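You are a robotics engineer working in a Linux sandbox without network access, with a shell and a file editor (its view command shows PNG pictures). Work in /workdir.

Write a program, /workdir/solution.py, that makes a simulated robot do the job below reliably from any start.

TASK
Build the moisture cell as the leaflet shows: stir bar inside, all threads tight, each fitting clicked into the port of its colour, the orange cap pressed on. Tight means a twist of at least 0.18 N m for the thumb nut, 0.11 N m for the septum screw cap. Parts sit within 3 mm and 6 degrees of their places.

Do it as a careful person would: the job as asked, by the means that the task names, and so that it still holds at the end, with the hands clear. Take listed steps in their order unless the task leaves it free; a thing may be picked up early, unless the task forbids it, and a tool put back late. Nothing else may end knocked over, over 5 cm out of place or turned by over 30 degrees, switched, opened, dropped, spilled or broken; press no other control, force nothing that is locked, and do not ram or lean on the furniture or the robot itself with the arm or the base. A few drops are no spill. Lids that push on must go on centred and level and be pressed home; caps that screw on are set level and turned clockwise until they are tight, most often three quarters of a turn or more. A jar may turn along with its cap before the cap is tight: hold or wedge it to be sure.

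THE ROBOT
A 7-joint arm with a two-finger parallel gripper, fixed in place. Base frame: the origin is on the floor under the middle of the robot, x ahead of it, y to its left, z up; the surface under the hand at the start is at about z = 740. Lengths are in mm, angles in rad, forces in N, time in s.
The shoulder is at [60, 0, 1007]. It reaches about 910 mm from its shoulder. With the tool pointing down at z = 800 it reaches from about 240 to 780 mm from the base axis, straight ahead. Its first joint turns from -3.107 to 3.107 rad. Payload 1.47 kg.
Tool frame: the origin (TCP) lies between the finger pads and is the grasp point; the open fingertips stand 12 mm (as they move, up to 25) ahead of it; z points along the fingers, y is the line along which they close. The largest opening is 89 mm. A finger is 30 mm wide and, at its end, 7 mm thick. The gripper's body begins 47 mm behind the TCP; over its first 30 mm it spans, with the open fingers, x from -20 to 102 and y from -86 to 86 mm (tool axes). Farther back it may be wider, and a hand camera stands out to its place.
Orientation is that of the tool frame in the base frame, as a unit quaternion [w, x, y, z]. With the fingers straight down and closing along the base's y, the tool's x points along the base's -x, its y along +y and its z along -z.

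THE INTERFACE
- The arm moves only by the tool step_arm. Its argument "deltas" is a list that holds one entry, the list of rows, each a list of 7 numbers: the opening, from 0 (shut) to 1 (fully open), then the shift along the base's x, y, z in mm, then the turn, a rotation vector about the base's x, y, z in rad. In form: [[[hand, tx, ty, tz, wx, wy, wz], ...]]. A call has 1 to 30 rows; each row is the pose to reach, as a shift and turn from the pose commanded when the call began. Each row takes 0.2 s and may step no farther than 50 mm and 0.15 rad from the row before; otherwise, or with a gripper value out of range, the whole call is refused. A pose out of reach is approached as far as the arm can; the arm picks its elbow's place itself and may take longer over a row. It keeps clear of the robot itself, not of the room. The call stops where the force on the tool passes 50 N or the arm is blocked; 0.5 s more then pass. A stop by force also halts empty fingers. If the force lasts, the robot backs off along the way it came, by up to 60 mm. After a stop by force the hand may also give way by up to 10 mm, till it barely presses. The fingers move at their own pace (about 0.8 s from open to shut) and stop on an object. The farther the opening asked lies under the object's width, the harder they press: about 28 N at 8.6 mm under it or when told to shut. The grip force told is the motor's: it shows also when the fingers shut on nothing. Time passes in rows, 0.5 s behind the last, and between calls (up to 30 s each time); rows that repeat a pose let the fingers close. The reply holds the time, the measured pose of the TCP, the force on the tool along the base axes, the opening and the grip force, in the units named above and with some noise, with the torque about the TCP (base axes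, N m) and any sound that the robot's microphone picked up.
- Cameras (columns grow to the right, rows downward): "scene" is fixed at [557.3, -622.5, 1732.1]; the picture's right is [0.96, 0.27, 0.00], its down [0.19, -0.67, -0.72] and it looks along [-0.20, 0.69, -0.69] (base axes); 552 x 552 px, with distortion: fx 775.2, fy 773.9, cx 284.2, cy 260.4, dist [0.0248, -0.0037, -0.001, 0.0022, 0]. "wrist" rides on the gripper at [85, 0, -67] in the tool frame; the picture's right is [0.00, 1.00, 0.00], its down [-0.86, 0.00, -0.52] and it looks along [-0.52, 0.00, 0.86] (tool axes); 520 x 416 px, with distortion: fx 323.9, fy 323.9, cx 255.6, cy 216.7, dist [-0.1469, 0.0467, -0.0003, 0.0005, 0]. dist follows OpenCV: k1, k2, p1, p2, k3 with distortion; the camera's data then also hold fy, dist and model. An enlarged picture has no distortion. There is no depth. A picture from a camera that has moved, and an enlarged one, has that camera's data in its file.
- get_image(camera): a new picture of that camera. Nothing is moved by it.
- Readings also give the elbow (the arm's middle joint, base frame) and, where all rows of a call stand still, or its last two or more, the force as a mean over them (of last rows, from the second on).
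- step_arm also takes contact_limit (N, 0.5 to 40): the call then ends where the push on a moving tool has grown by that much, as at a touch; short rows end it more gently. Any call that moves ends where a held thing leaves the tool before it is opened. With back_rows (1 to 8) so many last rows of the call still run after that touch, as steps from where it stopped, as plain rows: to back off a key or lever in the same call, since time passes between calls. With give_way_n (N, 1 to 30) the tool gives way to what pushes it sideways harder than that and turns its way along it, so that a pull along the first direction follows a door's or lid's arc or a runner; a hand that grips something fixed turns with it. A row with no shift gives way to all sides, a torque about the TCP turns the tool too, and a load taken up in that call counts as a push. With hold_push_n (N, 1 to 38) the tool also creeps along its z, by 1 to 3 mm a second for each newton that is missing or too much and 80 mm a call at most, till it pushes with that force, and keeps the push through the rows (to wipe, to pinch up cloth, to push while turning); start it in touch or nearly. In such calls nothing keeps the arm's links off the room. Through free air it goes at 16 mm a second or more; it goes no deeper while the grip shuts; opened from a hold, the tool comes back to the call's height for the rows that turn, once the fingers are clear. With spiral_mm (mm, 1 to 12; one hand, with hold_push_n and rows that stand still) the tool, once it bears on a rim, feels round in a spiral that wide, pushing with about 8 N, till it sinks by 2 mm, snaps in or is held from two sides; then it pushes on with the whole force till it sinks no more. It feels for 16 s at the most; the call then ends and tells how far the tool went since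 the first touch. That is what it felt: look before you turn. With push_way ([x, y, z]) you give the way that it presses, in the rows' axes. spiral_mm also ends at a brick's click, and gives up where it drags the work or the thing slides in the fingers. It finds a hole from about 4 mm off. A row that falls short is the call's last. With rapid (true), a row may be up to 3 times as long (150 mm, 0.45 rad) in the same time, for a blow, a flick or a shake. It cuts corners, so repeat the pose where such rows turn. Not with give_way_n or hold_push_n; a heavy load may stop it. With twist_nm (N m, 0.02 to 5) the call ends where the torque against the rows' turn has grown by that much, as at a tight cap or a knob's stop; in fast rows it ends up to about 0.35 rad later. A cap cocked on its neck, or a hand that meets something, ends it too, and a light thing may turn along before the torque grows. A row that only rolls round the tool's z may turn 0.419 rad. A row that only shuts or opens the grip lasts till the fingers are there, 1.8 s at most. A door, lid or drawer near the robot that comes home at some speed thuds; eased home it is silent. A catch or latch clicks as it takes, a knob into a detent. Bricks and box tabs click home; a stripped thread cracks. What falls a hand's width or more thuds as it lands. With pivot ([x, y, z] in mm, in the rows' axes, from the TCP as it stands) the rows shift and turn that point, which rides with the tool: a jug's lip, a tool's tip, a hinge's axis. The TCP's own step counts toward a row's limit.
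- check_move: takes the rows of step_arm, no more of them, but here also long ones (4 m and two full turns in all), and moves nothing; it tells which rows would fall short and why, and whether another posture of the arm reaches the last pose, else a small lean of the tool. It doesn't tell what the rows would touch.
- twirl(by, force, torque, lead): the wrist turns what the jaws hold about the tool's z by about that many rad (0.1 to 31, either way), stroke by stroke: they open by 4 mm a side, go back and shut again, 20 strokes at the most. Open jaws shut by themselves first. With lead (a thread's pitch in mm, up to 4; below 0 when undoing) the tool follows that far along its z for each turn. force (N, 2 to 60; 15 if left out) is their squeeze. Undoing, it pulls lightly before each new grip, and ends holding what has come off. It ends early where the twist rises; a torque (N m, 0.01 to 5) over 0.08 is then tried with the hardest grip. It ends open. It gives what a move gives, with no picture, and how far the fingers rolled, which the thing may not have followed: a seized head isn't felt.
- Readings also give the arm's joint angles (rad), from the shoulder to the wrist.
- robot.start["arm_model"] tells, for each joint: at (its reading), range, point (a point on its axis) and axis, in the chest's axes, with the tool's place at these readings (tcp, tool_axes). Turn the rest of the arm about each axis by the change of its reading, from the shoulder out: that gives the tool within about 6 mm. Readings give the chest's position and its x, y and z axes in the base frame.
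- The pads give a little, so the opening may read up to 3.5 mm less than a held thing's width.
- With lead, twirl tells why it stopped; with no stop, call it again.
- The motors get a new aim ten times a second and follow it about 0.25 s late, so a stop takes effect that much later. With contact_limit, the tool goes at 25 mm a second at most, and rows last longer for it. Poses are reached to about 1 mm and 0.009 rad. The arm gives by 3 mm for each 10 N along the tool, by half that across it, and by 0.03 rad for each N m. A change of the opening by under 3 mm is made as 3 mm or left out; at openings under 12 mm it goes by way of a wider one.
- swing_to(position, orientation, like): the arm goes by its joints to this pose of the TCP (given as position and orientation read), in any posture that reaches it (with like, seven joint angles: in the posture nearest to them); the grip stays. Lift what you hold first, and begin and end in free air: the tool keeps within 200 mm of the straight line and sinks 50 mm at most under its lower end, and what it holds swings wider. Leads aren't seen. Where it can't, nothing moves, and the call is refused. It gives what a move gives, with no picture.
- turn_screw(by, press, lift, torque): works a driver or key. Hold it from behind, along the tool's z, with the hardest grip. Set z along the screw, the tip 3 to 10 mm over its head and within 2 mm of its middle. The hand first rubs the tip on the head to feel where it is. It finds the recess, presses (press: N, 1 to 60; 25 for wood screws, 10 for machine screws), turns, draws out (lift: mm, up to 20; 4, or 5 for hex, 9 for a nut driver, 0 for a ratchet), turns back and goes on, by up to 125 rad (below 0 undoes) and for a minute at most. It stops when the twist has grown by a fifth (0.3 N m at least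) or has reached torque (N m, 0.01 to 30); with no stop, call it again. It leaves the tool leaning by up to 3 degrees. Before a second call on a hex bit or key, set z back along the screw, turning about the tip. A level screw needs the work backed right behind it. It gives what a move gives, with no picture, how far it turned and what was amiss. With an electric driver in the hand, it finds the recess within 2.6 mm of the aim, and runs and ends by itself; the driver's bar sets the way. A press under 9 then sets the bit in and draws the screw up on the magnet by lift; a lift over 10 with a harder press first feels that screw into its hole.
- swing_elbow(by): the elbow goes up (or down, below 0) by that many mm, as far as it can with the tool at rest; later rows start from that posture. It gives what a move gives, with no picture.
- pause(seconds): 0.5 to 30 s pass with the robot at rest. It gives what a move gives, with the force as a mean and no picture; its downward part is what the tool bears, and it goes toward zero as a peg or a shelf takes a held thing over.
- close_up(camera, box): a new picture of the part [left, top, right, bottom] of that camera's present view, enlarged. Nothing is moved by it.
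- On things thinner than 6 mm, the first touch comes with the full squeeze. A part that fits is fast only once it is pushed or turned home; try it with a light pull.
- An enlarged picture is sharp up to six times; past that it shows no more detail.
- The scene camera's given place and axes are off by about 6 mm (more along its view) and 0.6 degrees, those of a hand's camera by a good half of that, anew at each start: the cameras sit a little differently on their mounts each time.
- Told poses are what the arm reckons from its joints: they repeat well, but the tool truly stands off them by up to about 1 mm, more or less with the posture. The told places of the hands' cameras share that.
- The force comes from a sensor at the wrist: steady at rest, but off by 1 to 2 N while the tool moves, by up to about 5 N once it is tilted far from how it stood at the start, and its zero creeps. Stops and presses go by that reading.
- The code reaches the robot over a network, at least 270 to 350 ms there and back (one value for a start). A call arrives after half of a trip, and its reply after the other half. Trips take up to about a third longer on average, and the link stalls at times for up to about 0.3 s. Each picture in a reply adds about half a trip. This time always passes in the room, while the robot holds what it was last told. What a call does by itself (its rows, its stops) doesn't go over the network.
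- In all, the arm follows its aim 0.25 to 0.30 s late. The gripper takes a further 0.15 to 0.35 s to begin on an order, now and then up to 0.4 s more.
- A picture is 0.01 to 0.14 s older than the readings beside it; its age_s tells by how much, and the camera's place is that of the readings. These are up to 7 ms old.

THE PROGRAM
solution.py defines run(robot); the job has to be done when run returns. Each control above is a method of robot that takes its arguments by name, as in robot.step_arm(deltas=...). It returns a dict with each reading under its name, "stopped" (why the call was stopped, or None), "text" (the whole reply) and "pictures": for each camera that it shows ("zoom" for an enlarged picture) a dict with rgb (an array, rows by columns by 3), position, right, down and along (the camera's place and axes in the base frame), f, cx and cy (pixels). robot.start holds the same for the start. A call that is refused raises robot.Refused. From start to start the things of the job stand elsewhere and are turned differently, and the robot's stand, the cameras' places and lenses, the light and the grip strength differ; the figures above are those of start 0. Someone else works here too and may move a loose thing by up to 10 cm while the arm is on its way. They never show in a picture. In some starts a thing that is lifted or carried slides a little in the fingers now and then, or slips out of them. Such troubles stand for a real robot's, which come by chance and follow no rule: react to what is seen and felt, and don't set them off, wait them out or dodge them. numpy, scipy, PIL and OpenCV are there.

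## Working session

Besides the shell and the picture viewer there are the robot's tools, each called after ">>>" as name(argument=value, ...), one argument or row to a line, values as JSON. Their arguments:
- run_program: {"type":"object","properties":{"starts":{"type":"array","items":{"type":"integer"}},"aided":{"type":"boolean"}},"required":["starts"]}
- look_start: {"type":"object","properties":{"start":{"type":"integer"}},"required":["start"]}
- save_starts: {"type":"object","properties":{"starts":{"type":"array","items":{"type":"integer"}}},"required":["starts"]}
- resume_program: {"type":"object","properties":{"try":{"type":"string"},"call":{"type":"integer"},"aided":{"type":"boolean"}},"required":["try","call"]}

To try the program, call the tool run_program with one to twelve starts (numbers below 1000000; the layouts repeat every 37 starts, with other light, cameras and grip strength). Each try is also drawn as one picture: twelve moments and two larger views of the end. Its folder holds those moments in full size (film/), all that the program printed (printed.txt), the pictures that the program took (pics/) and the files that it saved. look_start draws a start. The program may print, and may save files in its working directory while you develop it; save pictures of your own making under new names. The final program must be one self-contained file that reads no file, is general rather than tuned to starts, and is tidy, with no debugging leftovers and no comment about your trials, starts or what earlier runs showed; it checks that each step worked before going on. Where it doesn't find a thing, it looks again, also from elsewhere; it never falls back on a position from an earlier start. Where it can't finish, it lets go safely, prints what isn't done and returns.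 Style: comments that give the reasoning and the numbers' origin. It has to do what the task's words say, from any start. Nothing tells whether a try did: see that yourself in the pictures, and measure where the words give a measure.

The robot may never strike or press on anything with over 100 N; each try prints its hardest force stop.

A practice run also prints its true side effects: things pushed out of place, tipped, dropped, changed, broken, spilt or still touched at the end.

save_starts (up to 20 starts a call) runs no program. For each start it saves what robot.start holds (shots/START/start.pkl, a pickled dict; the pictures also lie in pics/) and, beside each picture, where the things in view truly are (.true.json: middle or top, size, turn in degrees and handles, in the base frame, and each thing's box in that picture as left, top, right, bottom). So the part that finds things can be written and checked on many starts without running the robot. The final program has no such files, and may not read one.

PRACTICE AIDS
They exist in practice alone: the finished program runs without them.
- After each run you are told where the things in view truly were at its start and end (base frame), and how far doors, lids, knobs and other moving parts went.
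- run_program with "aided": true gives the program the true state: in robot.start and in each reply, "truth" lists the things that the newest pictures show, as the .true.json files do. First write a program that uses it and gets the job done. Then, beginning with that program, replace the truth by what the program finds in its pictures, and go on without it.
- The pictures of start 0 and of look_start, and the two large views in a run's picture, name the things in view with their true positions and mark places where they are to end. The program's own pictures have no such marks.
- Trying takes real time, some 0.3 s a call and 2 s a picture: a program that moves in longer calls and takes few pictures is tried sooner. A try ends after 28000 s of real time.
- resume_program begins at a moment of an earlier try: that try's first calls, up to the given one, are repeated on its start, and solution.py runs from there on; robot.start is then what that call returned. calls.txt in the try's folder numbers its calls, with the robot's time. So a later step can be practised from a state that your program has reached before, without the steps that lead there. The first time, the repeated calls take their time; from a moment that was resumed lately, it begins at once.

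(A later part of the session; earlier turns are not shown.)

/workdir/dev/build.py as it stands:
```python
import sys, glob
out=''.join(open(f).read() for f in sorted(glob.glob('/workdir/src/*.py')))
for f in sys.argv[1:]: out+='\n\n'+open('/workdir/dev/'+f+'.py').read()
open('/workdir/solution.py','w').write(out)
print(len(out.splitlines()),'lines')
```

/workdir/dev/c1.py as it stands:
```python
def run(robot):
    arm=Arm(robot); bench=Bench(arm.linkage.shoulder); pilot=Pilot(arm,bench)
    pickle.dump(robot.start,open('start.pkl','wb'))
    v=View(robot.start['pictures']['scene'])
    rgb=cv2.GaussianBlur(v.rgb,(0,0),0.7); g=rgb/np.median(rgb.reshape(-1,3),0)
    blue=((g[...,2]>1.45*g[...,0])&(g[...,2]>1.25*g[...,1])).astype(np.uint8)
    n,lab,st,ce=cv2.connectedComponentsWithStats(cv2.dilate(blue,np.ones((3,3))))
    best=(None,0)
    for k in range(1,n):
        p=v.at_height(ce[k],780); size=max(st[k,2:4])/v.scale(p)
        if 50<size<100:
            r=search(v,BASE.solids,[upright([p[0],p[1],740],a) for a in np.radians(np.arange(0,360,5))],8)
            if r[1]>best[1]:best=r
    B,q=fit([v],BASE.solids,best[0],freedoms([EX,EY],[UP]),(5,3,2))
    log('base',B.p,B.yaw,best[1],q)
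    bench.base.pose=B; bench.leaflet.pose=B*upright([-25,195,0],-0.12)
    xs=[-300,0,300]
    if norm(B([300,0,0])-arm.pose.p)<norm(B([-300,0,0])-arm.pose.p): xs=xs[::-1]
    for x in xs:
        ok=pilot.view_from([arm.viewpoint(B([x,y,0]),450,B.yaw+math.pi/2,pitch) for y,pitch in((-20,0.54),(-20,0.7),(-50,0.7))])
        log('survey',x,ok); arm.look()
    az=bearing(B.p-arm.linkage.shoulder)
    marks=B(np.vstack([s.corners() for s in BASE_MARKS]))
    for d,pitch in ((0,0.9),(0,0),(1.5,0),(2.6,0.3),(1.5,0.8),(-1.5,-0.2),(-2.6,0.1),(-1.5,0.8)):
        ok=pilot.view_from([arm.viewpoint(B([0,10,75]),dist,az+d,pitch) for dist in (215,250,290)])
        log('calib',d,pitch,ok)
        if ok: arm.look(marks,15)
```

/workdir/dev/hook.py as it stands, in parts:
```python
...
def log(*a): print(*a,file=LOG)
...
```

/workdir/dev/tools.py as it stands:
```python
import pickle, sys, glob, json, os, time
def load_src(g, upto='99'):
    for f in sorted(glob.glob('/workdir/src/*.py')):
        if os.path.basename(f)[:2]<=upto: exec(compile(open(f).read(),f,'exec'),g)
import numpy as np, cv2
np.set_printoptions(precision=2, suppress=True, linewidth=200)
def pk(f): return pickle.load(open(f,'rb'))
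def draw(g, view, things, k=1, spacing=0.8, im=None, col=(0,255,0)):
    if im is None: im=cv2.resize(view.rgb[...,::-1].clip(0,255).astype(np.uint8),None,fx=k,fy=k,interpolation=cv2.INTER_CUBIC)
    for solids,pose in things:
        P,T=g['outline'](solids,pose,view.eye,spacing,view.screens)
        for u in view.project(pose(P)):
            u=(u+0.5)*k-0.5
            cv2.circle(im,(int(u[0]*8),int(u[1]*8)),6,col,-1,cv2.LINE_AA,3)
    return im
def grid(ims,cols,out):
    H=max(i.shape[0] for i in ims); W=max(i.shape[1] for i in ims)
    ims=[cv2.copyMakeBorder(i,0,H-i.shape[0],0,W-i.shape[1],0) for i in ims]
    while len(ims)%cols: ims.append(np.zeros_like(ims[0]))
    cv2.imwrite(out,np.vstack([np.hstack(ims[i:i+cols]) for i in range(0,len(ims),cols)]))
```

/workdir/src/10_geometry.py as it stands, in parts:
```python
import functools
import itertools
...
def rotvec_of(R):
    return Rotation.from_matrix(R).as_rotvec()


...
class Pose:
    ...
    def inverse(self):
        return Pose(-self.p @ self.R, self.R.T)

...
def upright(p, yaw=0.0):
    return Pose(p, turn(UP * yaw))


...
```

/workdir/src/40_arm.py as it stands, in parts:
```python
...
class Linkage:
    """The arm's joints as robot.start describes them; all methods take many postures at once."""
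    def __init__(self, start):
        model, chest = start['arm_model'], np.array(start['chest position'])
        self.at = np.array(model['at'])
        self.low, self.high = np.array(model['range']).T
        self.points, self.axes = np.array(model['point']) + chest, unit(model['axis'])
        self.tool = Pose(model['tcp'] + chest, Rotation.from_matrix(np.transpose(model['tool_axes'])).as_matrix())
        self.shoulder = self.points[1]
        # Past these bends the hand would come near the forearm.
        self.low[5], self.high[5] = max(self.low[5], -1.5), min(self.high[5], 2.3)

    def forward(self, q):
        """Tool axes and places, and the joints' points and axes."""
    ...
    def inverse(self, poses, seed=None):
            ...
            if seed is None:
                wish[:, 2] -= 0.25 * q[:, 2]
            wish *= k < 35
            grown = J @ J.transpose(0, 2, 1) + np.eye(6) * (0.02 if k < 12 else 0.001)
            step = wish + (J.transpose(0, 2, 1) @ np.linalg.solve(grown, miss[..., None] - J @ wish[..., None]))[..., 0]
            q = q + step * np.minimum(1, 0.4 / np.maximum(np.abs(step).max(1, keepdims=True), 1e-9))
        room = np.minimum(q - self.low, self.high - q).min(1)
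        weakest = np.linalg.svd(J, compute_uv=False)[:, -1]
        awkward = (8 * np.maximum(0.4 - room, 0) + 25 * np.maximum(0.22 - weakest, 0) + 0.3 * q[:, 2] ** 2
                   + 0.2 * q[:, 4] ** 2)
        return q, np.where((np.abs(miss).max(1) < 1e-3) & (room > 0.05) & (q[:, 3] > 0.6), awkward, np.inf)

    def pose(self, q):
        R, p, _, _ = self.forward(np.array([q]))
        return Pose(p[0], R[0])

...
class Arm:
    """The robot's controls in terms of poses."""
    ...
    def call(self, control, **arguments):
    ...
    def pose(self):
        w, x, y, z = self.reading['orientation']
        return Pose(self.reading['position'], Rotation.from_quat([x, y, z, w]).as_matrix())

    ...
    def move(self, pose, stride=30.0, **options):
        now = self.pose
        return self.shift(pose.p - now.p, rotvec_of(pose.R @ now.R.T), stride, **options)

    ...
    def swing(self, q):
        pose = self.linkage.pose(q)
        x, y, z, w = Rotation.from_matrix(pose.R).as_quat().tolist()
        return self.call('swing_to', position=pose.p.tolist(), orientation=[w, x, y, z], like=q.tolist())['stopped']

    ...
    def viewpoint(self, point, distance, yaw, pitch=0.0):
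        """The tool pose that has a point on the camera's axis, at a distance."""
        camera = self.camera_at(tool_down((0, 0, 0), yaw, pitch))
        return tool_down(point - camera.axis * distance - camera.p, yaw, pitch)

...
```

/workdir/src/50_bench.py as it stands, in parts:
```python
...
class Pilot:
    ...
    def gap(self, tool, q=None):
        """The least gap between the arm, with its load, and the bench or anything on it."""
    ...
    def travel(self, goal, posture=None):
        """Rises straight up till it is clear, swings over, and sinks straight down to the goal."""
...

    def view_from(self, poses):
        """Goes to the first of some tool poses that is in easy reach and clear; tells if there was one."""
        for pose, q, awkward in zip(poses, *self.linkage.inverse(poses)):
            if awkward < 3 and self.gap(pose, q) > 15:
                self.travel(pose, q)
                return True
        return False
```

>>> run_program(
  starts=[1,2,3],
)

```text
start 1: the program crashed; ended at 5 s after 3 calls; force stops 0; side effects: none; picture: runs/006_start1/film.png
truly, at the start (base frame, mm): glass cell middle [471.0, 603.0, 776.0], turned 167.0 degrees; cell stir bar middle [455.0, 495.0, 744.0], turned 11.0 degrees; seal ring middle [320.0, 621.0, 746.0], turned -80.0 degrees; cell lid middle [280.0, 267.0, 754.0], turned -109.0 degrees; septum middle [433.0, 328.0, 748.0], turned -79.0 degrees; sieve cartridge middle [572.0, -91.0, 769.0], turned 142.0 degrees; thumb nut middle [534.0, 255.0, 748.0], turned 134.0 degrees; thumb nut middle [225.0, 576.0, 748.0], turned 164.0 degrees; septum screw cap middle [530.0, 381.0, 750.0], turned 108.0 degrees; platinum electrode middle [448.0, -32.0, 798.0], turned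 -83.0 degrees; dosing tip middle [459.0, -132.0, 795.0], turned -83.0 degrees; drain tube middle [453.0, -82.0, 795.0], turned -83.0 degrees; port stopper middle [464.0, 103.0, 749.0], turned 53.0 degrees; drying tube middle [245.0, -173.0, 750.0], turned -127.0 degrees; drying tube cap middle [545.0, -24.0, 753.0], turned 21.0 degrees; moisture cell leaflet middle [727.0, 235.0, 873.0], turned -99.0 degrees
truly, at the end (base frame, mm): glass cell middle [471.0, 603.0, 776.0], turned 167.0 degrees; cell stir bar middle [455.0, 495.0, 744.0], turned 11.0 degrees; seal ring middle [320.0, 621.0, 746.0], turned -80.0 degrees; cell lid middle [280.0, 267.0, 754.0], turned -109.0 degrees; septum middle [433.0, 328.0, 748.0], turned -79.0 degrees; sieve cartridge middle [572.0, -91.0, 769.0], turned 142.0 degrees; thumb nut middle [534.0, 255.0, 748.0], turned 134.0 degrees; thumb nut middle [225.0, 576.0, 748.0], turned 164.0 degrees; septum screw cap middle [530.0, 381.0, 750.0], turned 108.0 degrees; platinum electrode middle [448.0, -32.0, 798.0], turned -83.0 degrees; dosing tip middle [459.0, -132.0, 795.0], turned -83.0 degrees; drain tube middle [453.0, -82.0, 795.0], turned -83.0 degrees; port stopper middle [464.0, 103.0, 749.0], turned 53.0 degrees; drying tube middle [245.0, -173.0, 750.0], turned -127.0 degrees; drying tube cap middle [545.0, -24.0, 753.0], turned 21.0 degrees; electrode holder stand middle [453.0, -82.0, 772.0], turned -83.0 degrees
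Traceback (most recent call last):
  File "solution.py", line 679, in call
    reply = getattr(self.robot, control)(**arguments)
Refused: it found no way there; nothing moved

The above exception was the direct cause of the following exception:

Traceback (most recent call last):
  File "solution.py", line 945, in run
    ok=pilot.view_from([arm.viewpoint(B([x,y,0]),450,B.yaw+math.pi/2,pitch) for y,pitch in((-20,0.54),(-20,0.7),(-50,0.7))])
  File "solution.py", line 894, in view_from
    self.travel(pose, q)
    ~~~~~~~~~~~^^^^^^^^^
  File "solution.py", line 873, in travel
    if arm.swing(q):
       ~~~~~~~~~^^^
  File "solution.py", line 740, in swing
    return self.call('swing_to', position=pose.p.tolist(), orientation=[w, x, y, z], like=q.tolist())['stopped']
           ~~~~~~~~~^^^^^^^^^^^^^^^^^^^^^^^^^^^^^^^^^^^^^^^^^^^^^^^^^^^^^^^^^^^^^^^^^^^^^^^^^^^^^^^^^
  File "solution.py", line 909, in _logged
    try: r=_call(self,control,**k)
           ~~~~~^^^^^^^^^^^^^^^^^^
  File "solution.py", line 681, in call
    raise Trouble(f'{control} was refused: {refusal}') from refusal
<run_path>.Trouble: swing_to was refused: it found no way there; nothing moved

start 2: the program ran to its end; ended at 41 s after 25 calls; force stops 0; side effects: none; picture: runs/006_start2/film.png
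truly, at the start (base frame, mm): glass cell middle [227.0, 564.0, 776.0], turned 73.0 degrees; cell stir bar middle [132.0, 373.0, 744.0], turned -100.0 degrees; seal ring middle [187.0, 745.0, 746.0], turned -147.0 degrees; cell lid middle [270.0, 247.0, 754.0], turned -118.0 degrees; septum middle [185.0, 438.0, 748.0], turned -62.0 degrees; sieve cartridge middle [479.0, 342.0, 769.0], turned 176.0 degrees; thumb nut middle [103.0, 343.0, 748.0], turned -139.0 degrees; thumb nut middle [64.0, 648.0, 748.0], turned -77.0 degrees; septum screw cap middle [-11.0, 471.0, 750.0], turned -2.0 degrees; platinum electrode middle [599.0, 256.0, 798.0], turned -26.0 degrees; dosing tip middle [689.0, 212.0, 795.0], turned -26.0 degrees; drain tube middle [644.0, 234.0, 795.0], turned -26.0 degrees; port stopper middle [539.0, 333.0, 748.0], turned -7.0 degrees; drying tube middle [428.0, 218.0, 750.0], turned 31.0 degrees; drying tube cap middle [614.0, 94.0, 753.0], turned -107.0 degrees; septum stand middle [129.0, 497.0, 747.0], turned -45.0 degrees
truly, at the end (base frame, mm): glass cell middle [227.0, 564.0, 776.0], turned 73.0 degrees; cell stir bar middle [132.0, 373.0, 744.0], turned -100.0 degrees; seal ring middle [187.0, 745.0, 746.0], turned -147.0 degrees; cell lid middle [270.0, 247.0, 754.0], turned -118.0 degrees; septum middle [185.0, 438.0, 748.0], turned -62.0 degrees; sieve cartridge middle [479.0, 342.0, 769.0], turned 176.0 degrees; thumb nut middle [103.0, 343.0, 748.0], turned -139.0 degrees; thumb nut middle [64.0, 648.0, 748.0], turned -77.0 degrees; septum screw cap middle [-11.0, 471.0, 750.0], turned -2.0 degrees; platinum electrode middle [599.0, 256.0, 798.0], turned -26.0 degrees; dosing tip middle [689.0, 212.0, 795.0], turned -26.0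 degrees; drain tube middle [644.0, 234.0, 795.0], turned -26.0 degrees; port stopper middle [539.0, 333.0, 748.0], turned -7.0 degrees; drying tube middle [428.0, 218.0, 750.0], turned 31.0 degrees; drying tube cap middle [614.0, 94.0, 753.0], turned -107.0 degrees; moisture cell leaflet middle [475.0, 610.0, 873.0], turned -43.0 degrees

start 3: the program ran to its end; ended at 44 s after 28 calls; force stops 0; side effects: none; picture: runs/006_start3/film.png
truly, at the start (base frame, mm): glass cell middle [367.0, 584.0, 776.0], turned 74.0 degrees; cell stir bar middle [117.0, 608.0, 744.0], turned -8.0 degrees; seal ring middle [295.0, 695.0, 746.0], turned -58.0 degrees; cell lid middle [348.0, 309.0, 754.0], turned -37.0 degrees; septum middle [136.0, 535.0, 748.0], turned 105.0 degrees; sieve cartridge middle [607.0, 84.0, 769.0], turned -128.0 degrees; thumb nut middle [230.0, 418.0, 748.0], turned 23.0 degrees; thumb nut middle [180.0, 780.0, 748.0], turned -96.0 degrees; septum screw cap middle [108.0, 460.0, 750.0], turned -111.0 degrees; platinum electrode middle [644.0, 334.0, 798.0], turned -55.0 degrees; dosing tip middle [701.0, 251.0, 795.0], turned -55.0 degrees; drain tube middle [673.0, 293.0, 795.0], turned -55.0 degrees; port stopper middle [445.0, 198.0, 748.0], turned 146.0 degrees; drying tube middle [506.0, 247.0, 750.0], turned 16.0 degrees; drying tube cap middle [743.0, 131.0, 753.0], turned 14.0 degrees; sieve stand middle [490.0, 151.0, 753.0], turned -45.0 degrees
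truly, at the end (base frame, mm): glass cell middle [367.0, 584.0, 776.0], turned 74.0 degrees; cell stir bar middle [117.0, 608.0, 744.0], turned -8.0 degrees; seal ring middle [295.0, 695.0, 746.0], turned -58.0 degrees; cell lid middle [348.0, 309.0, 754.0], turned -37.0 degrees; septum middle [136.0, 535.0, 748.0], turned 105.0 degrees; sieve cartridge middle [607.0, 84.0, 769.0], turned -128.0 degrees; thumb nut middle [230.0, 418.0, 748.0], turned 23.0 degrees; thumb nut middle [180.0, 780.0, 748.0], turned -96.0 degrees; septum screw cap middle [108.0, 460.0, 750.0], turned -111.0 degrees; platinum electrode middle [644.0, 334.0, 798.0], turned -55.0 degrees; dosing tip middle [701.0, 251.0, 795.0], turned -55.0 degrees; drain tube middle [673.0, 293.0, 795.0], turned -55.0 degrees; port stopper middle [445.0, 198.0, 748.0], turned 146.0 degrees; drying tube middle [506.0, 247.0, 750.0], turned 16.0 degrees; drying tube cap middle [743.0, 131.0, 753.0], turned 14.0 degrees; septum stand middle [235.0, 532.0, 747.0], turned -45.0 degrees
```

```bash
cd /workdir; ls runs; cat runs/006*/log.txt | cut -c1-260; ls -la --time-style=full-iso runs/00[678]*/start.pkl runs/00[678]*/log.txt
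```

```text
002_start0
003_start0
004_start0
005_start0
006_start1
006_start2
006_start3
base [435.52 213.72 740.  ] -1.5606260542445114 0.6635669923653802 0.7137596607208252
1 swing_to {} t 2.9 p [444.3, 92.7, 1071.2] F [0.0, 0.3, 0.2] T [-0.06, 0.0, -0.01] w 88.9 0.0 q [0.908, -0.508, -0.641, 2.171, -0.079, 1.23, -1.812] dq 0.03 4.9s
2 swing_to {} t 4.7 p [418.0, 4.3, 1094.1] F [0.0, -0.1, 0.2] T [0.0, 0.02, -0.01] w 88.9 0.1 q [0.283, -0.721, -0.333, 2.391, 0.072, 1.098, -1.138] dq 0.00 3.6s
3 swing_to REFUSED swing_to was refused: it found no way there; nothing moved
base [377.2  372.49 740.  ] -0.7791958699453061 0.6748385713932528 0.7044737339019775
1 swing_to {} t 4.7 p [124.2, 542.0, 1085.4] F [0.6, 0.0, -0.1] T [0.01, 0.07, 0.02] w 88.8 0.1 q [1.403, -0.073, 0.169, 1.943, -0.456, 0.922, 1.0] dq 0.18 8.3s
survey -300 True
2 get_image {'camera': 'wrist'} 2.1s
3 swing_to {} t 7.4 p [338.1, 330.5, 1085.5] F [0.6, 0.0, 0.2] T [-0.01, 0.09, 0.02] w 88.8 0.0 q [0.871, -0.555, 0.017, 2.419, -0.059, 0.742, 0.129] dq 0.02 5.4s
survey 0 True
4 get_image {'camera': 'wrist'} 1.7s
5 swing_to {} t 10.3 p [551.2, 120.1, 1085.6] F [0.5, 0.0, 0.1] T [0.01, 0.06, 0.01] w 88.8 0.1 q [0.131, -0.232, -0.005, 2.117, 0.431, 0.862, -0.885] dq 0.01 5.2s
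survey 300 True
6 get_image {'camera': 'wrist'} 2.4s
7 swing_to {} t 13.2 p [319.3, 302.9, 974.9] F [0.6, 0.1, 0.2] T [-0.02, 0.07, 0.03] w 88.8 0.2 q [0.881, -0.609, -0.002, 3.037, 0.058, -0.185, -0.045] dq 0.03 5.1s
calib 0 0.9 True
8 close_up {'camera': 'wrist', 'box': [149, 134, 367, 308]} 1.9s
9 swing_to {} t 15.6 p [370.1, 369.6, 956.0] F [0.4, -0.1, 0.1] T [0.0, 0.06, 0.02] w 88.8 0.0 q [0.843, -0.199, 0.028, 2.464, 0.042, 0.424, -0.033] dq 0.03 3.7s
10 swing_to {} t 17.4 p [400.4, 397.4, 929.0] F [-0.2, -0.1, 0.1] T [0.02, -0.02, 0.02] w 88.8 0.1 q [0.827, 0.215, 0.038, 1.887, -0.007, 1.045, 0.002] dq 0.04 4.2s
calib 0 0 True
11 close_up {'camera': 'wrist', 'box': [96, 86, 415, 341]} 1.6s
12 swing_to {} t 20.7 p [367.5, 396.8, 929.5] F [-0.2, -0.1, -0.1] T [0.01, -0.01, 0.0] w 88.8 0.0 q [0.916, 0.143, -0.005, 1.979, 0.0, 1.019, -1.459] dq 0.01 5.2s
calib 1.5 0 True
13 close_up {'camera': 'wrist', 'box': [57, 74, 431, 373]} 2.3s
14 swing_to {} t 23.7 p [394.1, 383.7, 931.4] F [-0.3, -0.2, 0.3] T [0.02, -0.03, -0.01] w 88.8 0.0 q [0.747, 0.372, 0.056, 1.634, 0.117, 1.401, -2.7] dq 0.05 5.0s
calib 2.6 0.3 True
15 close_up {'camera': 'wrist', 'box': [122, 109, 416, 343]} 1.8s
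16 swing_to {} t 26.3 p [431.3, 334.5, 912.0] F [0.9, -0.2, 0.3] T [-0.03, 0.09, 0.0] w 88.8 0.1 q [0.391, 0.365, 0.031, 1.85, 0.745, 1.36, -2.271] dq 0.03 3.9s
calib 1.5 0.8 True
17 close_up {'camera': 'wrist', 'box': [54, 54, 432, 357]} 2.2s
18 swing_to {} t 29.9 p [420.7, 340.9, 942.6] F [0.6, -0.2, 0.1] T [0.01, 0.1, -0.02] w 88.8 0.1 q [0.569, 0.248, -0.016, 1.829, 0.478, 1.307, -0.508] dq 0.03 5.9s
19 swing_to {} t 32.9 p [421.0, 351.7, 992.2] F [0.2, -0.1, -0.1] T [0.01, 0.06, -0.01] w 88.8 0.1 q [0.763, 0.133, -0.079, 1.81, 0.213, 1.255, 1.246] dq 0.08 5.6s
20 swing_to {} t 34.2 p [420.7, 351.5, 922.0] F [0.0, 0.0, 0.2] T [0.01, 0.02, 0.01] w 88.8 0.0 q [0.756, 0.19, -0.066, 1.939, 0.236, 1.073, 1.204] dq 0.07 3.1s
calib -1.5 -0.2 True
21 close_up {'camera': 'wrist', 'box': [86, 65, 458, 363]} 1.6s
22 swing_to {} t 37.4 p [381.2, 366.9, 930.6] F [-0.4, -0.3, -0.3] T [0.05, -0.05, 0.0] w 88.8 0.0 q [0.878, 0.155, -0.005, 1.944, -0.054, 1.124, 2.632] dq 0.01 5.3s
calib -2.6 0.1 True
23 close_up {'camera': 'wrist', 'box': [73, 100, 396, 358]} 1.6s
24 swing_to {} t 39.8 p [331.6, 417.5, 912.1] F [-1.1, -0.8, 0.0] T [0.12, -0.15, 0.17] w 88.8 0.1 q [1.295, 0.358, 0.016, 1.859, -0.757, 1.363, 2.278] dq 0.02 3.7s
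calib -1.5 0.8 True
25 close_up {'camera': 'wrist', 'box': [69, 51, 448, 354]} 2.2s
base [478.57 396.14 740.  ] -0.8016468583643117 0.6279769185590454 0.7063952088356018
1 swing_to {} t 2.6 p [453.5, 151.2, 1160.6] F [0.0, 0.0, 0.0] T [0.01, -0.01, 0.0] w 88.8 0.1 q [0.744, -0.386, -0.33, 1.92, -0.047, 1.335, -1.599] dq 0.01 4.5s
2 swing_to {} t 4.5 p [646.3, 140.9, 1085.6] F [-0.4, 0.1, 0.3] T [0.0, -0.06, 0.0] w 88.8 0.1 q [0.133, 0.091, 0.01, 1.77, 0.405, 0.871, -0.826] dq 0.01 3.4s
survey 300 True
3 get_image {'camera': 'wrist'} 1.7s
4 swing_to {} t 7.1 p [437.4, 356.3, 1085.0] F [-0.2, 0.0, 0.0] T [0.01, -0.03, 0.02] w 88.8 0.0 q [0.724, -0.248, 0.026, 2.171, 0.026, 0.681, -0.037] dq 0.03 4.5s
survey 0 True
5 get_image {'camera': 'wrist'} 2.4s
6 swing_to {} t 9.7 p [228.5, 571.9, 1085.1] F [-0.6, -0.2, 0.0] T [0.04, -0.09, -0.01] w 88.8 0.0 q [1.183, 0.066, 0.197, 1.803, -0.421, 0.862, 0.817] dq 0.20 4.1s
survey -300 True
7 get_image {'camera': 'wrist'} 1.7s
8 swing_to {} t 12.0 p [336.3, 519.0, 965.7] F [-0.3, -0.3, -0.1] T [0.05, -0.05, 0.0] w 88.8 0.2 q [0.965, 0.08, 0.105, 2.246, -0.211, 0.161, 0.412] dq 0.01 3.7s
9 swing_to {} t 14.7 p [431.8, 352.9, 904.9] F [-0.4, -0.1, -0.1] T [0.02, -0.08, 0.0] w 88.8 0.0 q [0.869, 0.096, -0.11, 2.691, -0.005, -0.543, 0.012] dq 0.11 4.8s
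calib 0 0.9 True
10 close_up {'camera': 'wrist', 'box': [101, 99, 412, 347]} 2.4s
11 swing_to {} t 18.1 p [510.0, 426.0, 918.5] F [-0.4, 0.0, 0.0] T [0.01, -0.07, -0.01] w 88.8 0.0 q [0.782, 0.29, -0.023, 1.995, -0.024, 0.407, 0.017] dq 0.03 5.6s
12 swing_to {} t 20.2 p [503.3, 419.2, 999.4] F [-0.6, 0.5, -0.3] T [-0.08, -0.08, 0.0] w 88.8 0.0 q [0.763, 0.487, -0.007, 1.292, 0.002, 1.363, 0.0] dq 0.01 3.9s
13 swing_to {} t 21.5 p [502.9, 419.1, 929.3] F [-0.2, 0.0, -0.2] T [-0.01, -0.03, 0.0] w 88.8 0.1 q [0.759, 0.51, 0.0, 1.459, -0.002, 1.176, 0.003] dq 0.00 3.1s
calib 0 0 True
14 close_up {'camera': 'wrist', 'box': [96, 84, 415, 339]} 1.6s
15 swing_to {} t 24.7 p [471.2, 421.7, 929.5] F [-0.5, 0.0, -0.1] T [0.0, -0.07, 0.0] w 88.8 0.1 q [0.759, 0.429, 0.049, 1.581, -0.021, 1.131, -1.449] dq 0.05 5.1s
calib 1.5 0 True
16 close_up {'camera': 'wrist', 'box': [51, 73, 426, 373]} 1.5s
17 swing_to {} t 27.6 p [496.3, 405.8, 931.1] F [-0.4, 0.1, -0.5] T [-0.02, -0.03, 0.02] w 88.8 0.0 q [0.66, 0.738, 0.054, 1.061, 0.106, 1.611, -2.66] dq 0.05 4.7s
calib 2.6 0.3 True
18 close_up {'camera': 'wrist', 'box': [121, 111, 421, 351]} 2.1s
19 swing_to {} t 29.9 p [527.5, 352.9, 911.8] F [-0.1, 0.2, -0.4] T [0.01, -0.02, 0.01] w 88.8 0.0 q [0.328, 0.618, 0.056, 1.471, 0.733, 1.403, -2.142] dq 0.06 3.5s
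calib 1.5 0.8 True
20 close_up {'camera': 'wrist', 'box': [58, 51, 439, 355]} 1.5s
21 swing_to {} t 33.5 p [518.7, 362.3, 943.2] F [-0.1, 0.0, -0.1] T [0.01, 0.0, 0.0] w 88.8 0.0 q [0.463, 0.534, 0.031, 1.422, 0.468, 1.386, -0.422] dq 0.00 5.6s
22 swing_to {} t 36.5 p [519.5, 371.7, 992.4] F [0.0, -0.1, -0.1] T [0.01, -0.01, -0.01] w 88.8 0.0 q [0.618, 0.447, -0.017, 1.374, 0.204, 1.372, 1.302] dq 0.02 6.1s
23 swing_to {} t 37.8 p [519.6, 372.2, 922.7] F [-0.3, 0.1, -0.3] T [0.0, -0.04, -0.01] w 88.8 0.1 q [0.62, 0.482, -0.01, 1.52, 0.213, 1.196, 1.269] dq 0.01 2.4s
calib -1.5 -0.2 True
24 close_up {'camera': 'wrist', 'box': [87, 66, 458, 363]} 1.7s
25 swing_to {} t 41.0 p [482.5, 391.2, 931.5] F [-0.2, 0.0, -0.1] T [0.01, -0.03, -0.01] w 88.8 0.1 q [0.775, 0.454, -0.012, 1.524, -0.044, 1.25, 2.621] dq 0.01 4.9s
calib -2.6 0.1 True
26 close_up {'camera': 'wrist', 'box': [80, 100, 394, 351]} 2.1s
27 swing_to {} t 43.3 p [437.8, 446.3, 912.3] F [-0.4, -0.5, -0.1] T [0.05, -0.06, 0.03] w 88.8 0.1 q [1.138, 0.62, 0.014, 1.468, -0.77, 1.429, 2.157] dq 0.01 3.6s
calib -1.5 0.8 True
28 close_up {'camera': 'wrist', 'box': [72, 54, 452, 358]} 1.7s
-rw-r--r-- 1 agent agent     489 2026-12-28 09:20:38.989559849 +0000 runs/006_start1/log.txt
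-rw-r--r-- 1 agent agent 1565974 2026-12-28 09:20:28.209559455 +0000 runs/006_start1/start.pkl
-rw-r--r-- 1 agent agent    3197 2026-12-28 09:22:01.231051921 +0000 runs/006_start2/log.txt
-rw-r--r-- 1 agent agent 1565964 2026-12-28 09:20:28.208688846 +0000 runs/006_start2/start.pkl
-rw-r--r-- 1 agent agent    3689 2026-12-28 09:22:03.694773214 +0000 runs/006_start3/log.txt
-rw-r--r-- 1 agent agent 1565972 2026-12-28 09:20:28.183342567 +0000 runs/006_start3/start.pkl
```

```bash
cd /workdir/dev && cat > t1.py <<'EOF'
from tools import *
load_src(globals())
s=pk('../runs/006_start1/start.pkl'); L=Linkage(s)
print(L.low,L.high,s['joint angles'],s['position'])
class R: start=s
arm=Arm(R)
B=upright([435.52,213.72,740],-1.5606)
ps=[arm.viewpoint(B([300,y,0]),450,B.yaw+math.pi/2,pitch) for y,pitch in((-20,0.54),(-20,0.7),(-50,0.7))]
q,a=L.inverse(ps); print(q,a,[p.p for p in ps])
print(s['arm_model']); print(s['text'])
EOF
python t1.py; cat ../runs/006_start1/calls.txt
```

```text
[-3.05 -2.02 -3.05 -0.05 -3.05 -1.5  -3.05] [3.05 2.06 3.05 3.16 3.05 2.3  3.05] [1.585, -0.307, -0.986, 1.946, -0.258, 1.374, -2.47] [450.6, 190.6, 1055.1]
[[-0.37 -0.92 -0.    2.61  0.23  0.96 -0.47]
 [-0.57 -1.28 -0.    2.83  0.42  1.02 -0.69]
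 [-0.73 -1.39 -0.    2.84  0.49  1.19 -0.81]] [0.01 0.58 0.67] [array([ 382.22,  -86.5 , 1085.95]), array([ 327.57,  -87.05, 1075.74]), array([ 297.58,  -87.36, 1075.74])]
{'at': [1.58546, -0.30631, -0.98646, 1.94604, -0.25918, 1.37427, -2.46929], 'range': [[-3.05433, 3.05433], [-2.02458, 2.05949], [-3.05433, 3.05433], [-0.05236, 3.15905], [-3.05433, 3.05433], [-1.65806, 3.10669], [-3.05433, 3.05433]], 'point': [[60.0, 0.0, 0.0], [60.0, 0.0, 0.0], [61.3, -88.4, 279.4], [104.7, -60.1, 288.1], [391.2, 142.8, 294.9], [391.2, 142.8, 294.9], [450.7, 190.2, 197.9]], 'axis': [[0.0, 0.0, 1.0], [-0.9999, -0.0147, 0.0], [0.0044, -0.3016, 0.9534], [-0.5633, 0.7871, 0.2516], [0.7671, 0.6112, -0.1947], [-0.6231, 0.7821, 0.0003], [0.0003, 0.0006, -1.0]], 'slides': [False, False, False, False, False, False, False], 'tcp': [450.7, 190.3, 48.1], 'tool_axes': [[-1.0, -0.0004, -0.0003], [-0.0004, 1.0, 0.0006], [0.0003, 0.0006, -1.0]]}
t: 0.0
position: [450.6, 190.6, 1055.1]
orientation: [0.0, 0.0, 1.0, 0.0]
wrist_force: [0.0, 0.0, 0.0]
torque: [0.0, 0.0, 0.0]
width: 88.9
grip_force: 0.0
joint angles: [1.585, -0.307, -0.986, 1.946, -0.258, 1.374, -2.47]
elbow: [105.1, -60.0, 1295.1]
chest position: [0.1, -0.1, 1006.9]
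chest axes: [[1.0, 0.0004, 0.0], [-0.0004, 1.0, 0.0], [0.0, 0.0, 1.0]]
1 2.9 s swing_to
2 4.7 s swing_to
```

View /workdir/runs/006_start1/film.png

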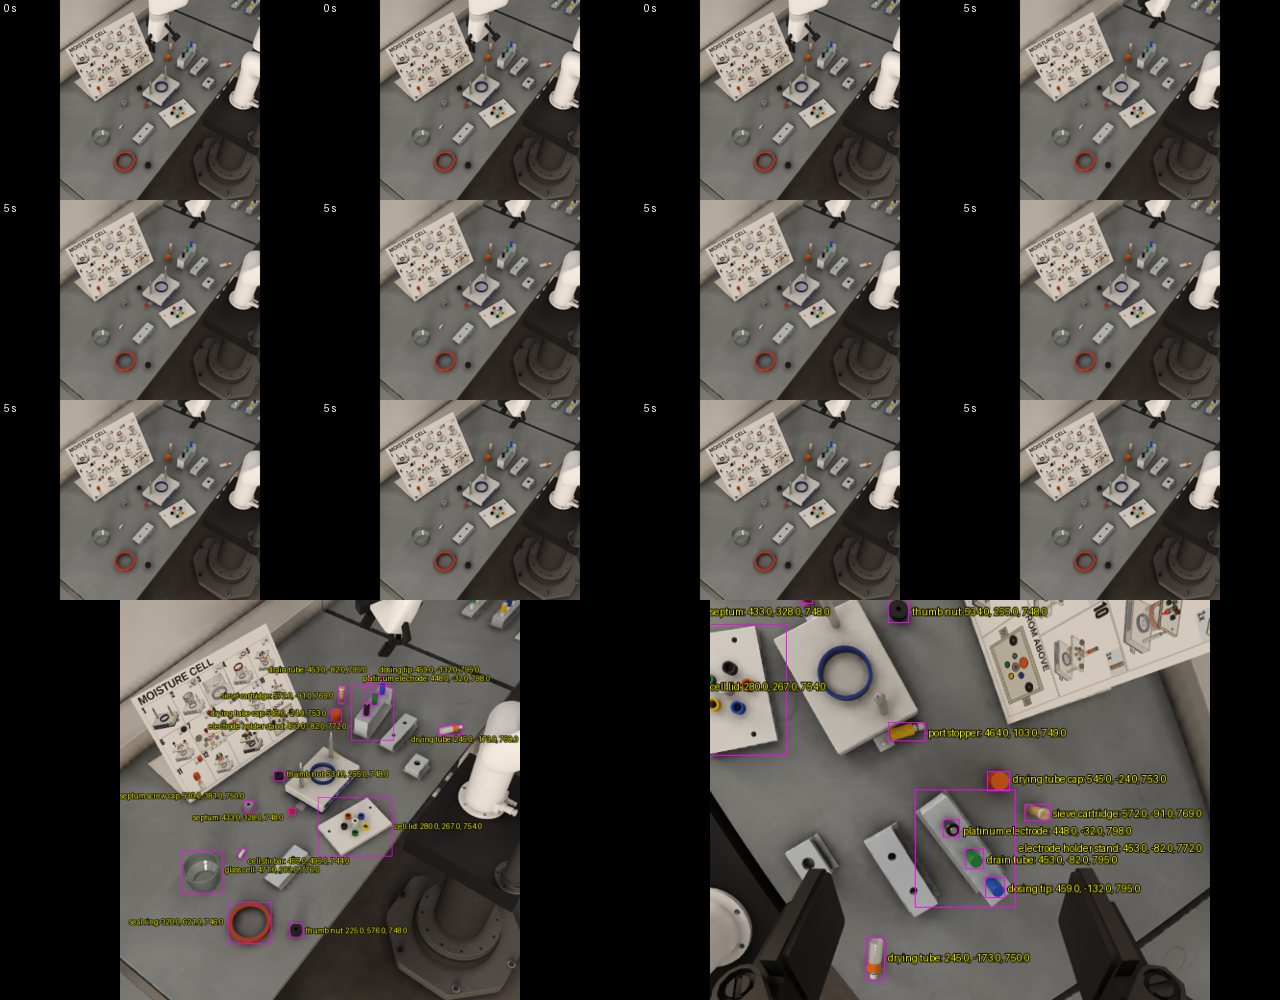

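```bash
cd /workdir && cat > dev/c2.py <<'EOF'
def run(robot):
    arm=Arm(robot)
    a=np.array([0.283,-0.721,-0.333,2.391,0.072,1.098,-1.138]); b=np.array([-0.37,-0.92,0,2.61,0.23,0.96,-0.47])
    def sw(q):
        try: arm.swing(np.array(q,float)); return True
        except Trouble: log('   ',q,arm.linkage.pose(q).p); return False
    P=arm.linkage.pose(b)
    d=P.p-arm.pose.p; w=rotvec_of(P.R@arm.pose.R.T)
    log(robot.check_move(deltas=[[[1,*map(float,d),*map(float,w)]]])['text'])
    for t in (1,0.75,0.5,0.25,0.5,0.75,1): sw(a+(b-a)*t)
    for q2,q4 in ((-0.6,2.4),(-0.75,2.5),(-0.9,2.6),(-1.1,2.75)):
        sw([-0.37,q2,0,q4,0.23,0.96,-0.47])
    for q1 in (0.2,0.7,1.3):
        sw([q1,-0.7,0,2.5,0.23,0.96,-0.47])
        sw([q1,-0.95,0,2.65,0.23,0.96,-0.47])
    sw([0.5,-0.7,0,2.5,0.23,0.96,-0.47]); sw(a)
    arm.move(P)
EOF
python dev/build.py hook c2
```

```text
942 lines
```

>>> resume_program(
  try="006_start1",
  call=2,
)

```text
start 1: the program crashed; ended at 5 s after 0 calls; force stops 0; side effects: none; picture: runs/007_start1/film.png
truly, at the start (base frame, mm): glass cell middle [471.0, 603.0, 776.0], turned 167.0 degrees; cell stir bar middle [455.0, 495.0, 744.0], turned 11.0 degrees; seal ring middle [320.0, 621.0, 746.0], turned -80.0 degrees; cell lid middle [280.0, 267.0, 754.0], turned -109.0 degrees; septum middle [433.0, 328.0, 748.0], turned -79.0 degrees; sieve cartridge middle [572.0, -91.0, 769.0], turned 142.0 degrees; thumb nut middle [534.0, 255.0, 748.0], turned 134.0 degrees; thumb nut middle [225.0, 576.0, 748.0], turned 164.0 degrees; septum screw cap middle [530.0, 381.0, 750.0], turned 108.0 degrees; platinum electrode middle [448.0, -32.0, 798.0], turned -83.0 degrees; dosing tip middle [459.0, -132.0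, 795.0], turned -83.0 degrees; drain tube middle [453.0, -82.0, 795.0], turned -83.0 degrees; port stopper middle [464.0, 103.0, 749.0], turned 53.0 degrees; drying tube middle [245.0, -173.0, 750.0], turned -127.0 degrees; drying tube cap middle [545.0, -24.0, 753.0], turned 21.0 degrees; moisture cell leaflet middle [727.0, 235.0, 873.0], turned -99.0 degrees
truly, at the end (base frame, mm): glass cell middle [471.0, 603.0, 776.0], turned 167.0 degrees; cell stir bar middle [455.0, 495.0, 744.0], turned 11.0 degrees; seal ring middle [320.0, 621.0, 746.0], turned -80.0 degrees; cell lid middle [280.0, 267.0, 754.0], turned -109.0 degrees; septum middle [433.0, 328.0, 748.0], turned -79.0 degrees; sieve cartridge middle [572.0, -91.0, 769.0], turned 142.0 degrees; thumb nut middle [534.0, 255.0, 748.0], turned 134.0 degrees; thumb nut middle [225.0, 576.0, 748.0], turned 164.0 degrees; septum screw cap middle [530.0, 381.0, 750.0], turned 108.0 degrees; platinum electrode middle [448.0, -32.0, 798.0], turned -83.0 degrees; dosing tip middle [459.0, -132.0, 795.0], turned -83.0 degrees; drain tube middle [453.0, -82.0, 795.0], turned -83.0 degrees; port stopper middle [464.0, 103.0, 749.0], turned 53.0 degrees; drying tube middle [245.0, -173.0, 750.0], turned -127.0 degrees; drying tube cap middle [545.0, -24.0, 753.0], turned 21.0 degrees; electrode holder stand middle [453.0, -82.0, 772.0], turned -83.0 degrees
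Traceback (most recent call last):
  File "solution.py", line 927, in run
    arm=Arm(robot)
  File "solution.py", line 672, in __init__
    self.lens = View(robot.start['pictures']['wrist'])
                     ~~~~~~~~~~~~~~~~~~~~~~~^^^^^^^^^
KeyError: 'wrist'
```

```bash
cd /workdir && cat runs/007*/log.txt | cut -c1-260
```

```text
(no output)
```

```bash
cd /workdir && cat >> dev/hook.py <<'EOF'
class Proxy:
    def __init__(s,robot,start): s._r=robot; s.start=start
    def __getattr__(s,k): return getattr(s._r,k)
def resumed_arm(robot,folder):
    arm=Arm(Proxy(robot,pickle.load(open('/workdir/runs/%s/start.pkl'%folder,'rb'))))
    if 'position' in robot.start: arm.reading=robot.start
    else: arm.call('pause',seconds=0.5)
    return arm
EOF
sed -i 's/arm=Arm(robot)/arm=resumed_arm(robot,"006_start1")/' dev/c2.py; python dev/build.py hook c2
```

```text
950 lines
```

>>> resume_program(
  try="006_start1",
  call=2,
)

```text
start 1: the program ran to its end; ended at 33 s after 21 calls; force stops 0; side effects: none; picture: runs/008_start1/film.png
truly, at the start (base frame, mm): glass cell middle [471.0, 603.0, 776.0], turned 167.0 degrees; cell stir bar middle [455.0, 495.0, 744.0], turned 11.0 degrees; seal ring middle [320.0, 621.0, 746.0], turned -80.0 degrees; cell lid middle [280.0, 267.0, 754.0], turned -109.0 degrees; septum middle [433.0, 328.0, 748.0], turned -79.0 degrees; sieve cartridge middle [572.0, -91.0, 769.0], turned 142.0 degrees; thumb nut middle [534.0, 255.0, 748.0], turned 134.0 degrees; thumb nut middle [225.0, 576.0, 748.0], turned 164.0 degrees; septum screw cap middle [530.0, 381.0, 750.0], turned 108.0 degrees; platinum electrode middle [448.0, -32.0, 798.0], turned -83.0 degrees; dosing tip middle [459.0, -132.0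, 795.0], turned -83.0 degrees; drain tube middle [453.0, -82.0, 795.0], turned -83.0 degrees; port stopper middle [464.0, 103.0, 749.0], turned 53.0 degrees; drying tube middle [245.0, -173.0, 750.0], turned -127.0 degrees; drying tube cap middle [545.0, -24.0, 753.0], turned 21.0 degrees; moisture cell leaflet middle [727.0, 235.0, 873.0], turned -99.0 degrees
truly, at the end (base frame, mm): glass cell middle [471.0, 603.0, 776.0], turned 167.0 degrees; cell stir bar middle [455.0, 495.0, 744.0], turned 11.0 degrees; seal ring middle [320.0, 621.0, 746.0], turned -80.0 degrees; cell lid middle [280.0, 267.0, 754.0], turned -109.0 degrees; septum middle [433.0, 328.0, 748.0], turned -79.0 degrees; sieve cartridge middle [572.0, -91.0, 769.0], turned 142.0 degrees; thumb nut middle [534.0, 255.0, 748.0], turned 134.0 degrees; thumb nut middle [225.0, 576.0, 748.0], turned 164.0 degrees; septum screw cap middle [530.0, 381.0, 750.0], turned 108.0 degrees; platinum electrode middle [448.0, -32.0, 798.0], turned -83.0 degrees; dosing tip middle [459.0, -132.0, 795.0], turned -83.0 degrees; drain tube middle [453.0, -82.0, 795.0], turned -83.0 degrees; port stopper middle [464.0, 103.0, 749.0], turned 53.0 degrees; drying tube middle [245.0, -173.0, 750.0], turned -127.0 degrees; drying tube cap middle [545.0, -24.0, 753.0], turned 21.0 degrees; electrode holder stand middle [453.0, -82.0, 772.0], turned -83.0 degrees
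```

```bash
cd /workdir && cat runs/008*/log.txt | cut -c1-220
```

```text
every row is in reach
1 swing_to REFUSED swing_to was refused: it found no way there; nothing moved
    [-0.37 -0.92  0.    2.61  0.23  0.96 -0.47] [ 382.73  -86.43 1084.83]
2 swing_to {} t 7.1 p [392.8, -62.1, 1090.3] F [0.3, 0.2, 0.1] T [-0.03, 0.08, -0.02] w 88.9 0.1 q [-0.194, -0.871, -0.094, 2.559, 0.182, 0.991, -0.63] dq 0.01 3.1s
3 swing_to {} t 8.4 p [402.1, -38.7, 1094.5] F [0.2, -0.1, 0.1] T [0.01, 0.04, 0.01] w 88.9 0.1 q [-0.052, -0.82, -0.159, 2.501, 0.154, 1.026, -0.806] dq 0.01 2.3s
4 swing_to {} t 9.7 p [410.4, -16.7, 1095.5] F [0.1, 0.2, -0.2] T [-0.02, 0.02, -0.02] w 88.9 0.0 q [0.124, -0.77, -0.253, 2.445, 0.11, 1.063, -0.969] dq 0.00 2.3s
5 swing_to {} t 10.9 p [401.8, -39.4, 1094.6] F [0.3, 0.3, 0.1] T [-0.04, 0.06, -0.02] w 88.9 0.0 q [-0.047, -0.82, -0.166, 2.501, 0.155, 1.03, -0.812] dq 0.01 2.3s
6 swing_to {} t 12.3 p [392.9, -61.7, 1090.9] F [0.2, 0.4, 0.1] T [-0.05, 0.05, -0.02] w 88.9 0.1 q [-0.192, -0.869, -0.094, 2.555, 0.178, 0.993, -0.625] dq 0.01 3.1s
7 swing_to REFUSED swing_to was refused: it found no way there; nothing moved
    [-0.37 -0.92  0.    2.61  0.23  0.96 -0.47] [ 382.73  -86.43 1084.83]
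8 swing_to {} t 14.0 p [439.5, -107.9, 1079.7] F [0.3, -0.1, 0.3] T [0.0, 0.06, 0.01] w 88.9 0.1 q [-0.368, -0.599, -0.002, 2.398, 0.23, 0.96, -0.466] dq 0.00 2.4s
9 swing_to {} t 15.3 p [410.9, -97.6, 1083.2] F [0.3, 0.3, 0.0] T [-0.05, 0.07, -0.03] w 88.9 0.0 q [-0.367, -0.752, -0.002, 2.505, 0.229, 0.953, -0.468] dq 0.01 1.7s
10 swing_to REFUSED swing_to was refused: it found no way there; nothing moved
    [-0.37, -0.9, 0, 2.6, 0.23, 0.96, -0.47] [ 385.52  -87.51 1083.48]
11 swing_to REFUSED swing_to was refused: it found no way there; nothing moved
    [-0.37, -1.1, 0, 2.75, 0.23, 0.96, -0.47] [ 354.04  -75.3  1066.68]
12 swing_to {} t 17.8 p [411.1, 108.5, 1065.8] F [-0.1, 0.0, 0.1] T [-0.01, -0.01, -0.01] w 88.9 0.0 q [0.201, -0.698, 0.002, 2.499, 0.225, 0.962, -0.466] dq 0.01 4.2s
13 swing_to {} t 19.2 p [370.1, 99.9, 1073.1] F [0.2, 0.1, 0.0] T [-0.02, 0.03, -0.02] w 88.9 0.2 q [0.199, -0.951, 0.002, 2.651, 0.23, 0.96, -0.469] dq 0.00 2.4s
14 swing_to {} t 20.9 p [316.0, 264.1, 1066.0] F [0.2, -0.1, 0.0] T [0.01, 0.02, -0.01] w 88.9 0.0 q [0.696, -0.702, 0.007, 2.501, 0.232, 0.958, -0.464] dq 0.01 3.0s
15 swing_to {} t 22.3 p [284.2, 236.4, 1073.5] F [0.2, 0.0, 0.0] T [-0.01, 0.02, 0.0] w 88.9 0.0 q [0.695, -0.951, 0.003, 2.649, 0.237, 0.963, -0.473] dq 0.01 2.5s
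16 swing_to {} t 24.0 p [122.8, 362.0, 1065.3] F [0.2, 0.1, 0.2] T [-0.02, 0.0, -0.01] w 88.9 0.1 q [1.279, -0.7, 0.016, 2.501, 0.246, 0.963, -0.482] dq 0.02 4.1s
17 swing_to {} t 25.4 p [111.8, 321.5, 1072.8] F [-0.1, -0.1, 0.0] T [0.03, -0.03, -0.02] w 88.9 0.1 q [1.274, -0.953, 0.017, 2.653, 0.253, 0.962, -0.489] dq 0.03 2.4s
18 swing_to {} t 27.4 p [363.9, 206.8, 1065.8] F [-0.3, 0.5, 0.0] T [-0.06, -0.06, -0.04] w 88.9 0.1 q [0.501, -0.696, -0.005, 2.496, 0.234, 0.965, -0.476] dq 0.01 3.5s
19 swing_to {} t 30.0 p [418.4, 5.6, 1094.4] F [0.1, 0.3, 0.0] T [-0.05, 0.02, -0.02] w 88.9 0.0 q [0.286, -0.721, -0.333, 2.391, 0.07, 1.096, -1.134] dq 0.00 5.2s
20 step_arm (9, array([  1.  , -35.67, -92.03,  -9.57,   0.22,  -0.02,  -1.04]), {}) t 32.7 p [382.7, -86.8, 1084.5] F [-0.1, 0.5, 0.1] T [-0.06, 0.01, -0.04] w 88.9 0.0 4.3s
```

```bash
cd /workdir && python - <<'EOF'
p='/workdir/src/40_arm.py'; s=open(p).read()
s=s.replace("""        self.low[5], self.high[5] = max(self.low[5], -1.5), min(self.high[5], 2.3)
""","""        self.low[5], self.high[5] = max(self.low[5], -1.5), min(self.high[5], 2.3)
        self.shunned = []  # postures to which the robot has refused to swing
""")
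s=s.replace("""        awkward = (8 * np.maximum(0.4 - room, 0) + 25 * np.maximum(0.22 - weakest, 0) + 0.3 * q[:, 2] ** 2
                   + 0.2 * q[:, 4] ** 2)
""","""        # Awkward are joints near their ends, a stretched arm, and an elbow far back where no camera sees it.
        awkward = (8 * np.maximum(0.4 - room, 0) + 25 * np.maximum(0.22 - weakest, 0) + 0.3 * q[:, 2] ** 2
                   + 0.2 * q[:, 4] ** 2 + 6 * np.maximum(-0.55 - q[:, 1], 0))
        for posture in self.shunned:
            awkward += 6 * (np.abs(q - posture)[:, :6].max(1) < 0.25)
""")
s=s.replace("""        return self.call('swing_to', position=pose.p.tolist(), orientation=[w, x, y, z], like=q.tolist())['stopped']
""","""        try:
            return self.call('swing_to', position=pose.p.tolist(), orientation=[w, x, y, z], like=q.tolist())['stopped']
        except Trouble:
            self.linkage.shunned.append(q)
            raise
""")
open(p,'w').write(s)
p='/workdir/src/50_bench.py'; s=open(p).read()
i=s.index("    def view_from")
s=s[:i]+'''    def go_to_any(self, poses):
        """Goes to the easiest of some tool poses, the earlier ones preferred; tells if one was reached."""
        postures, awkward = self.linkage.inverse(poses)
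        for k in np.argsort(awkward + 0.4 * np.arange(len(poses))):
            if awkward[k] < 5 and self.gap(poses[k], postures[k]) > 15:
                with contextlib.suppress(Trouble):
                    self.travel(poses[k], postures[k])
                    return True
        return False
'''
open(p,'w').write(s)
p='/workdir/src/10_geometry.py'; s=open(p).read()
s=s.replace("import functools","import contextlib\nimport functools",1)
open(p,'w').write(s)
p='/workdir/dev/c1.py'; s=open(p).read()
s=s.replace("view_from","go_to_any").replace("((-20,0.54),(-20,0.7),(-50,0.7))","((-20,0.54),(-20,0.35),(-20,0.7),(-20,0.15))")
s=s.replace("((0,0.9),(0,0),(1.5,0),(2.6,0.3),(1.5,0.8),(-1.5,-0.2),(-2.6,0.1),(-1.5,0.8))","((-2.4,0.1),(-1.4,0.8),(-0.9,-0.2),(0,0.1),(1.4,0.8),(1.5,0),(2.4,0.1))")
open(p,'w').write(s)
EOF
python dev/build.py hook c1
```

```text
971 lines
```

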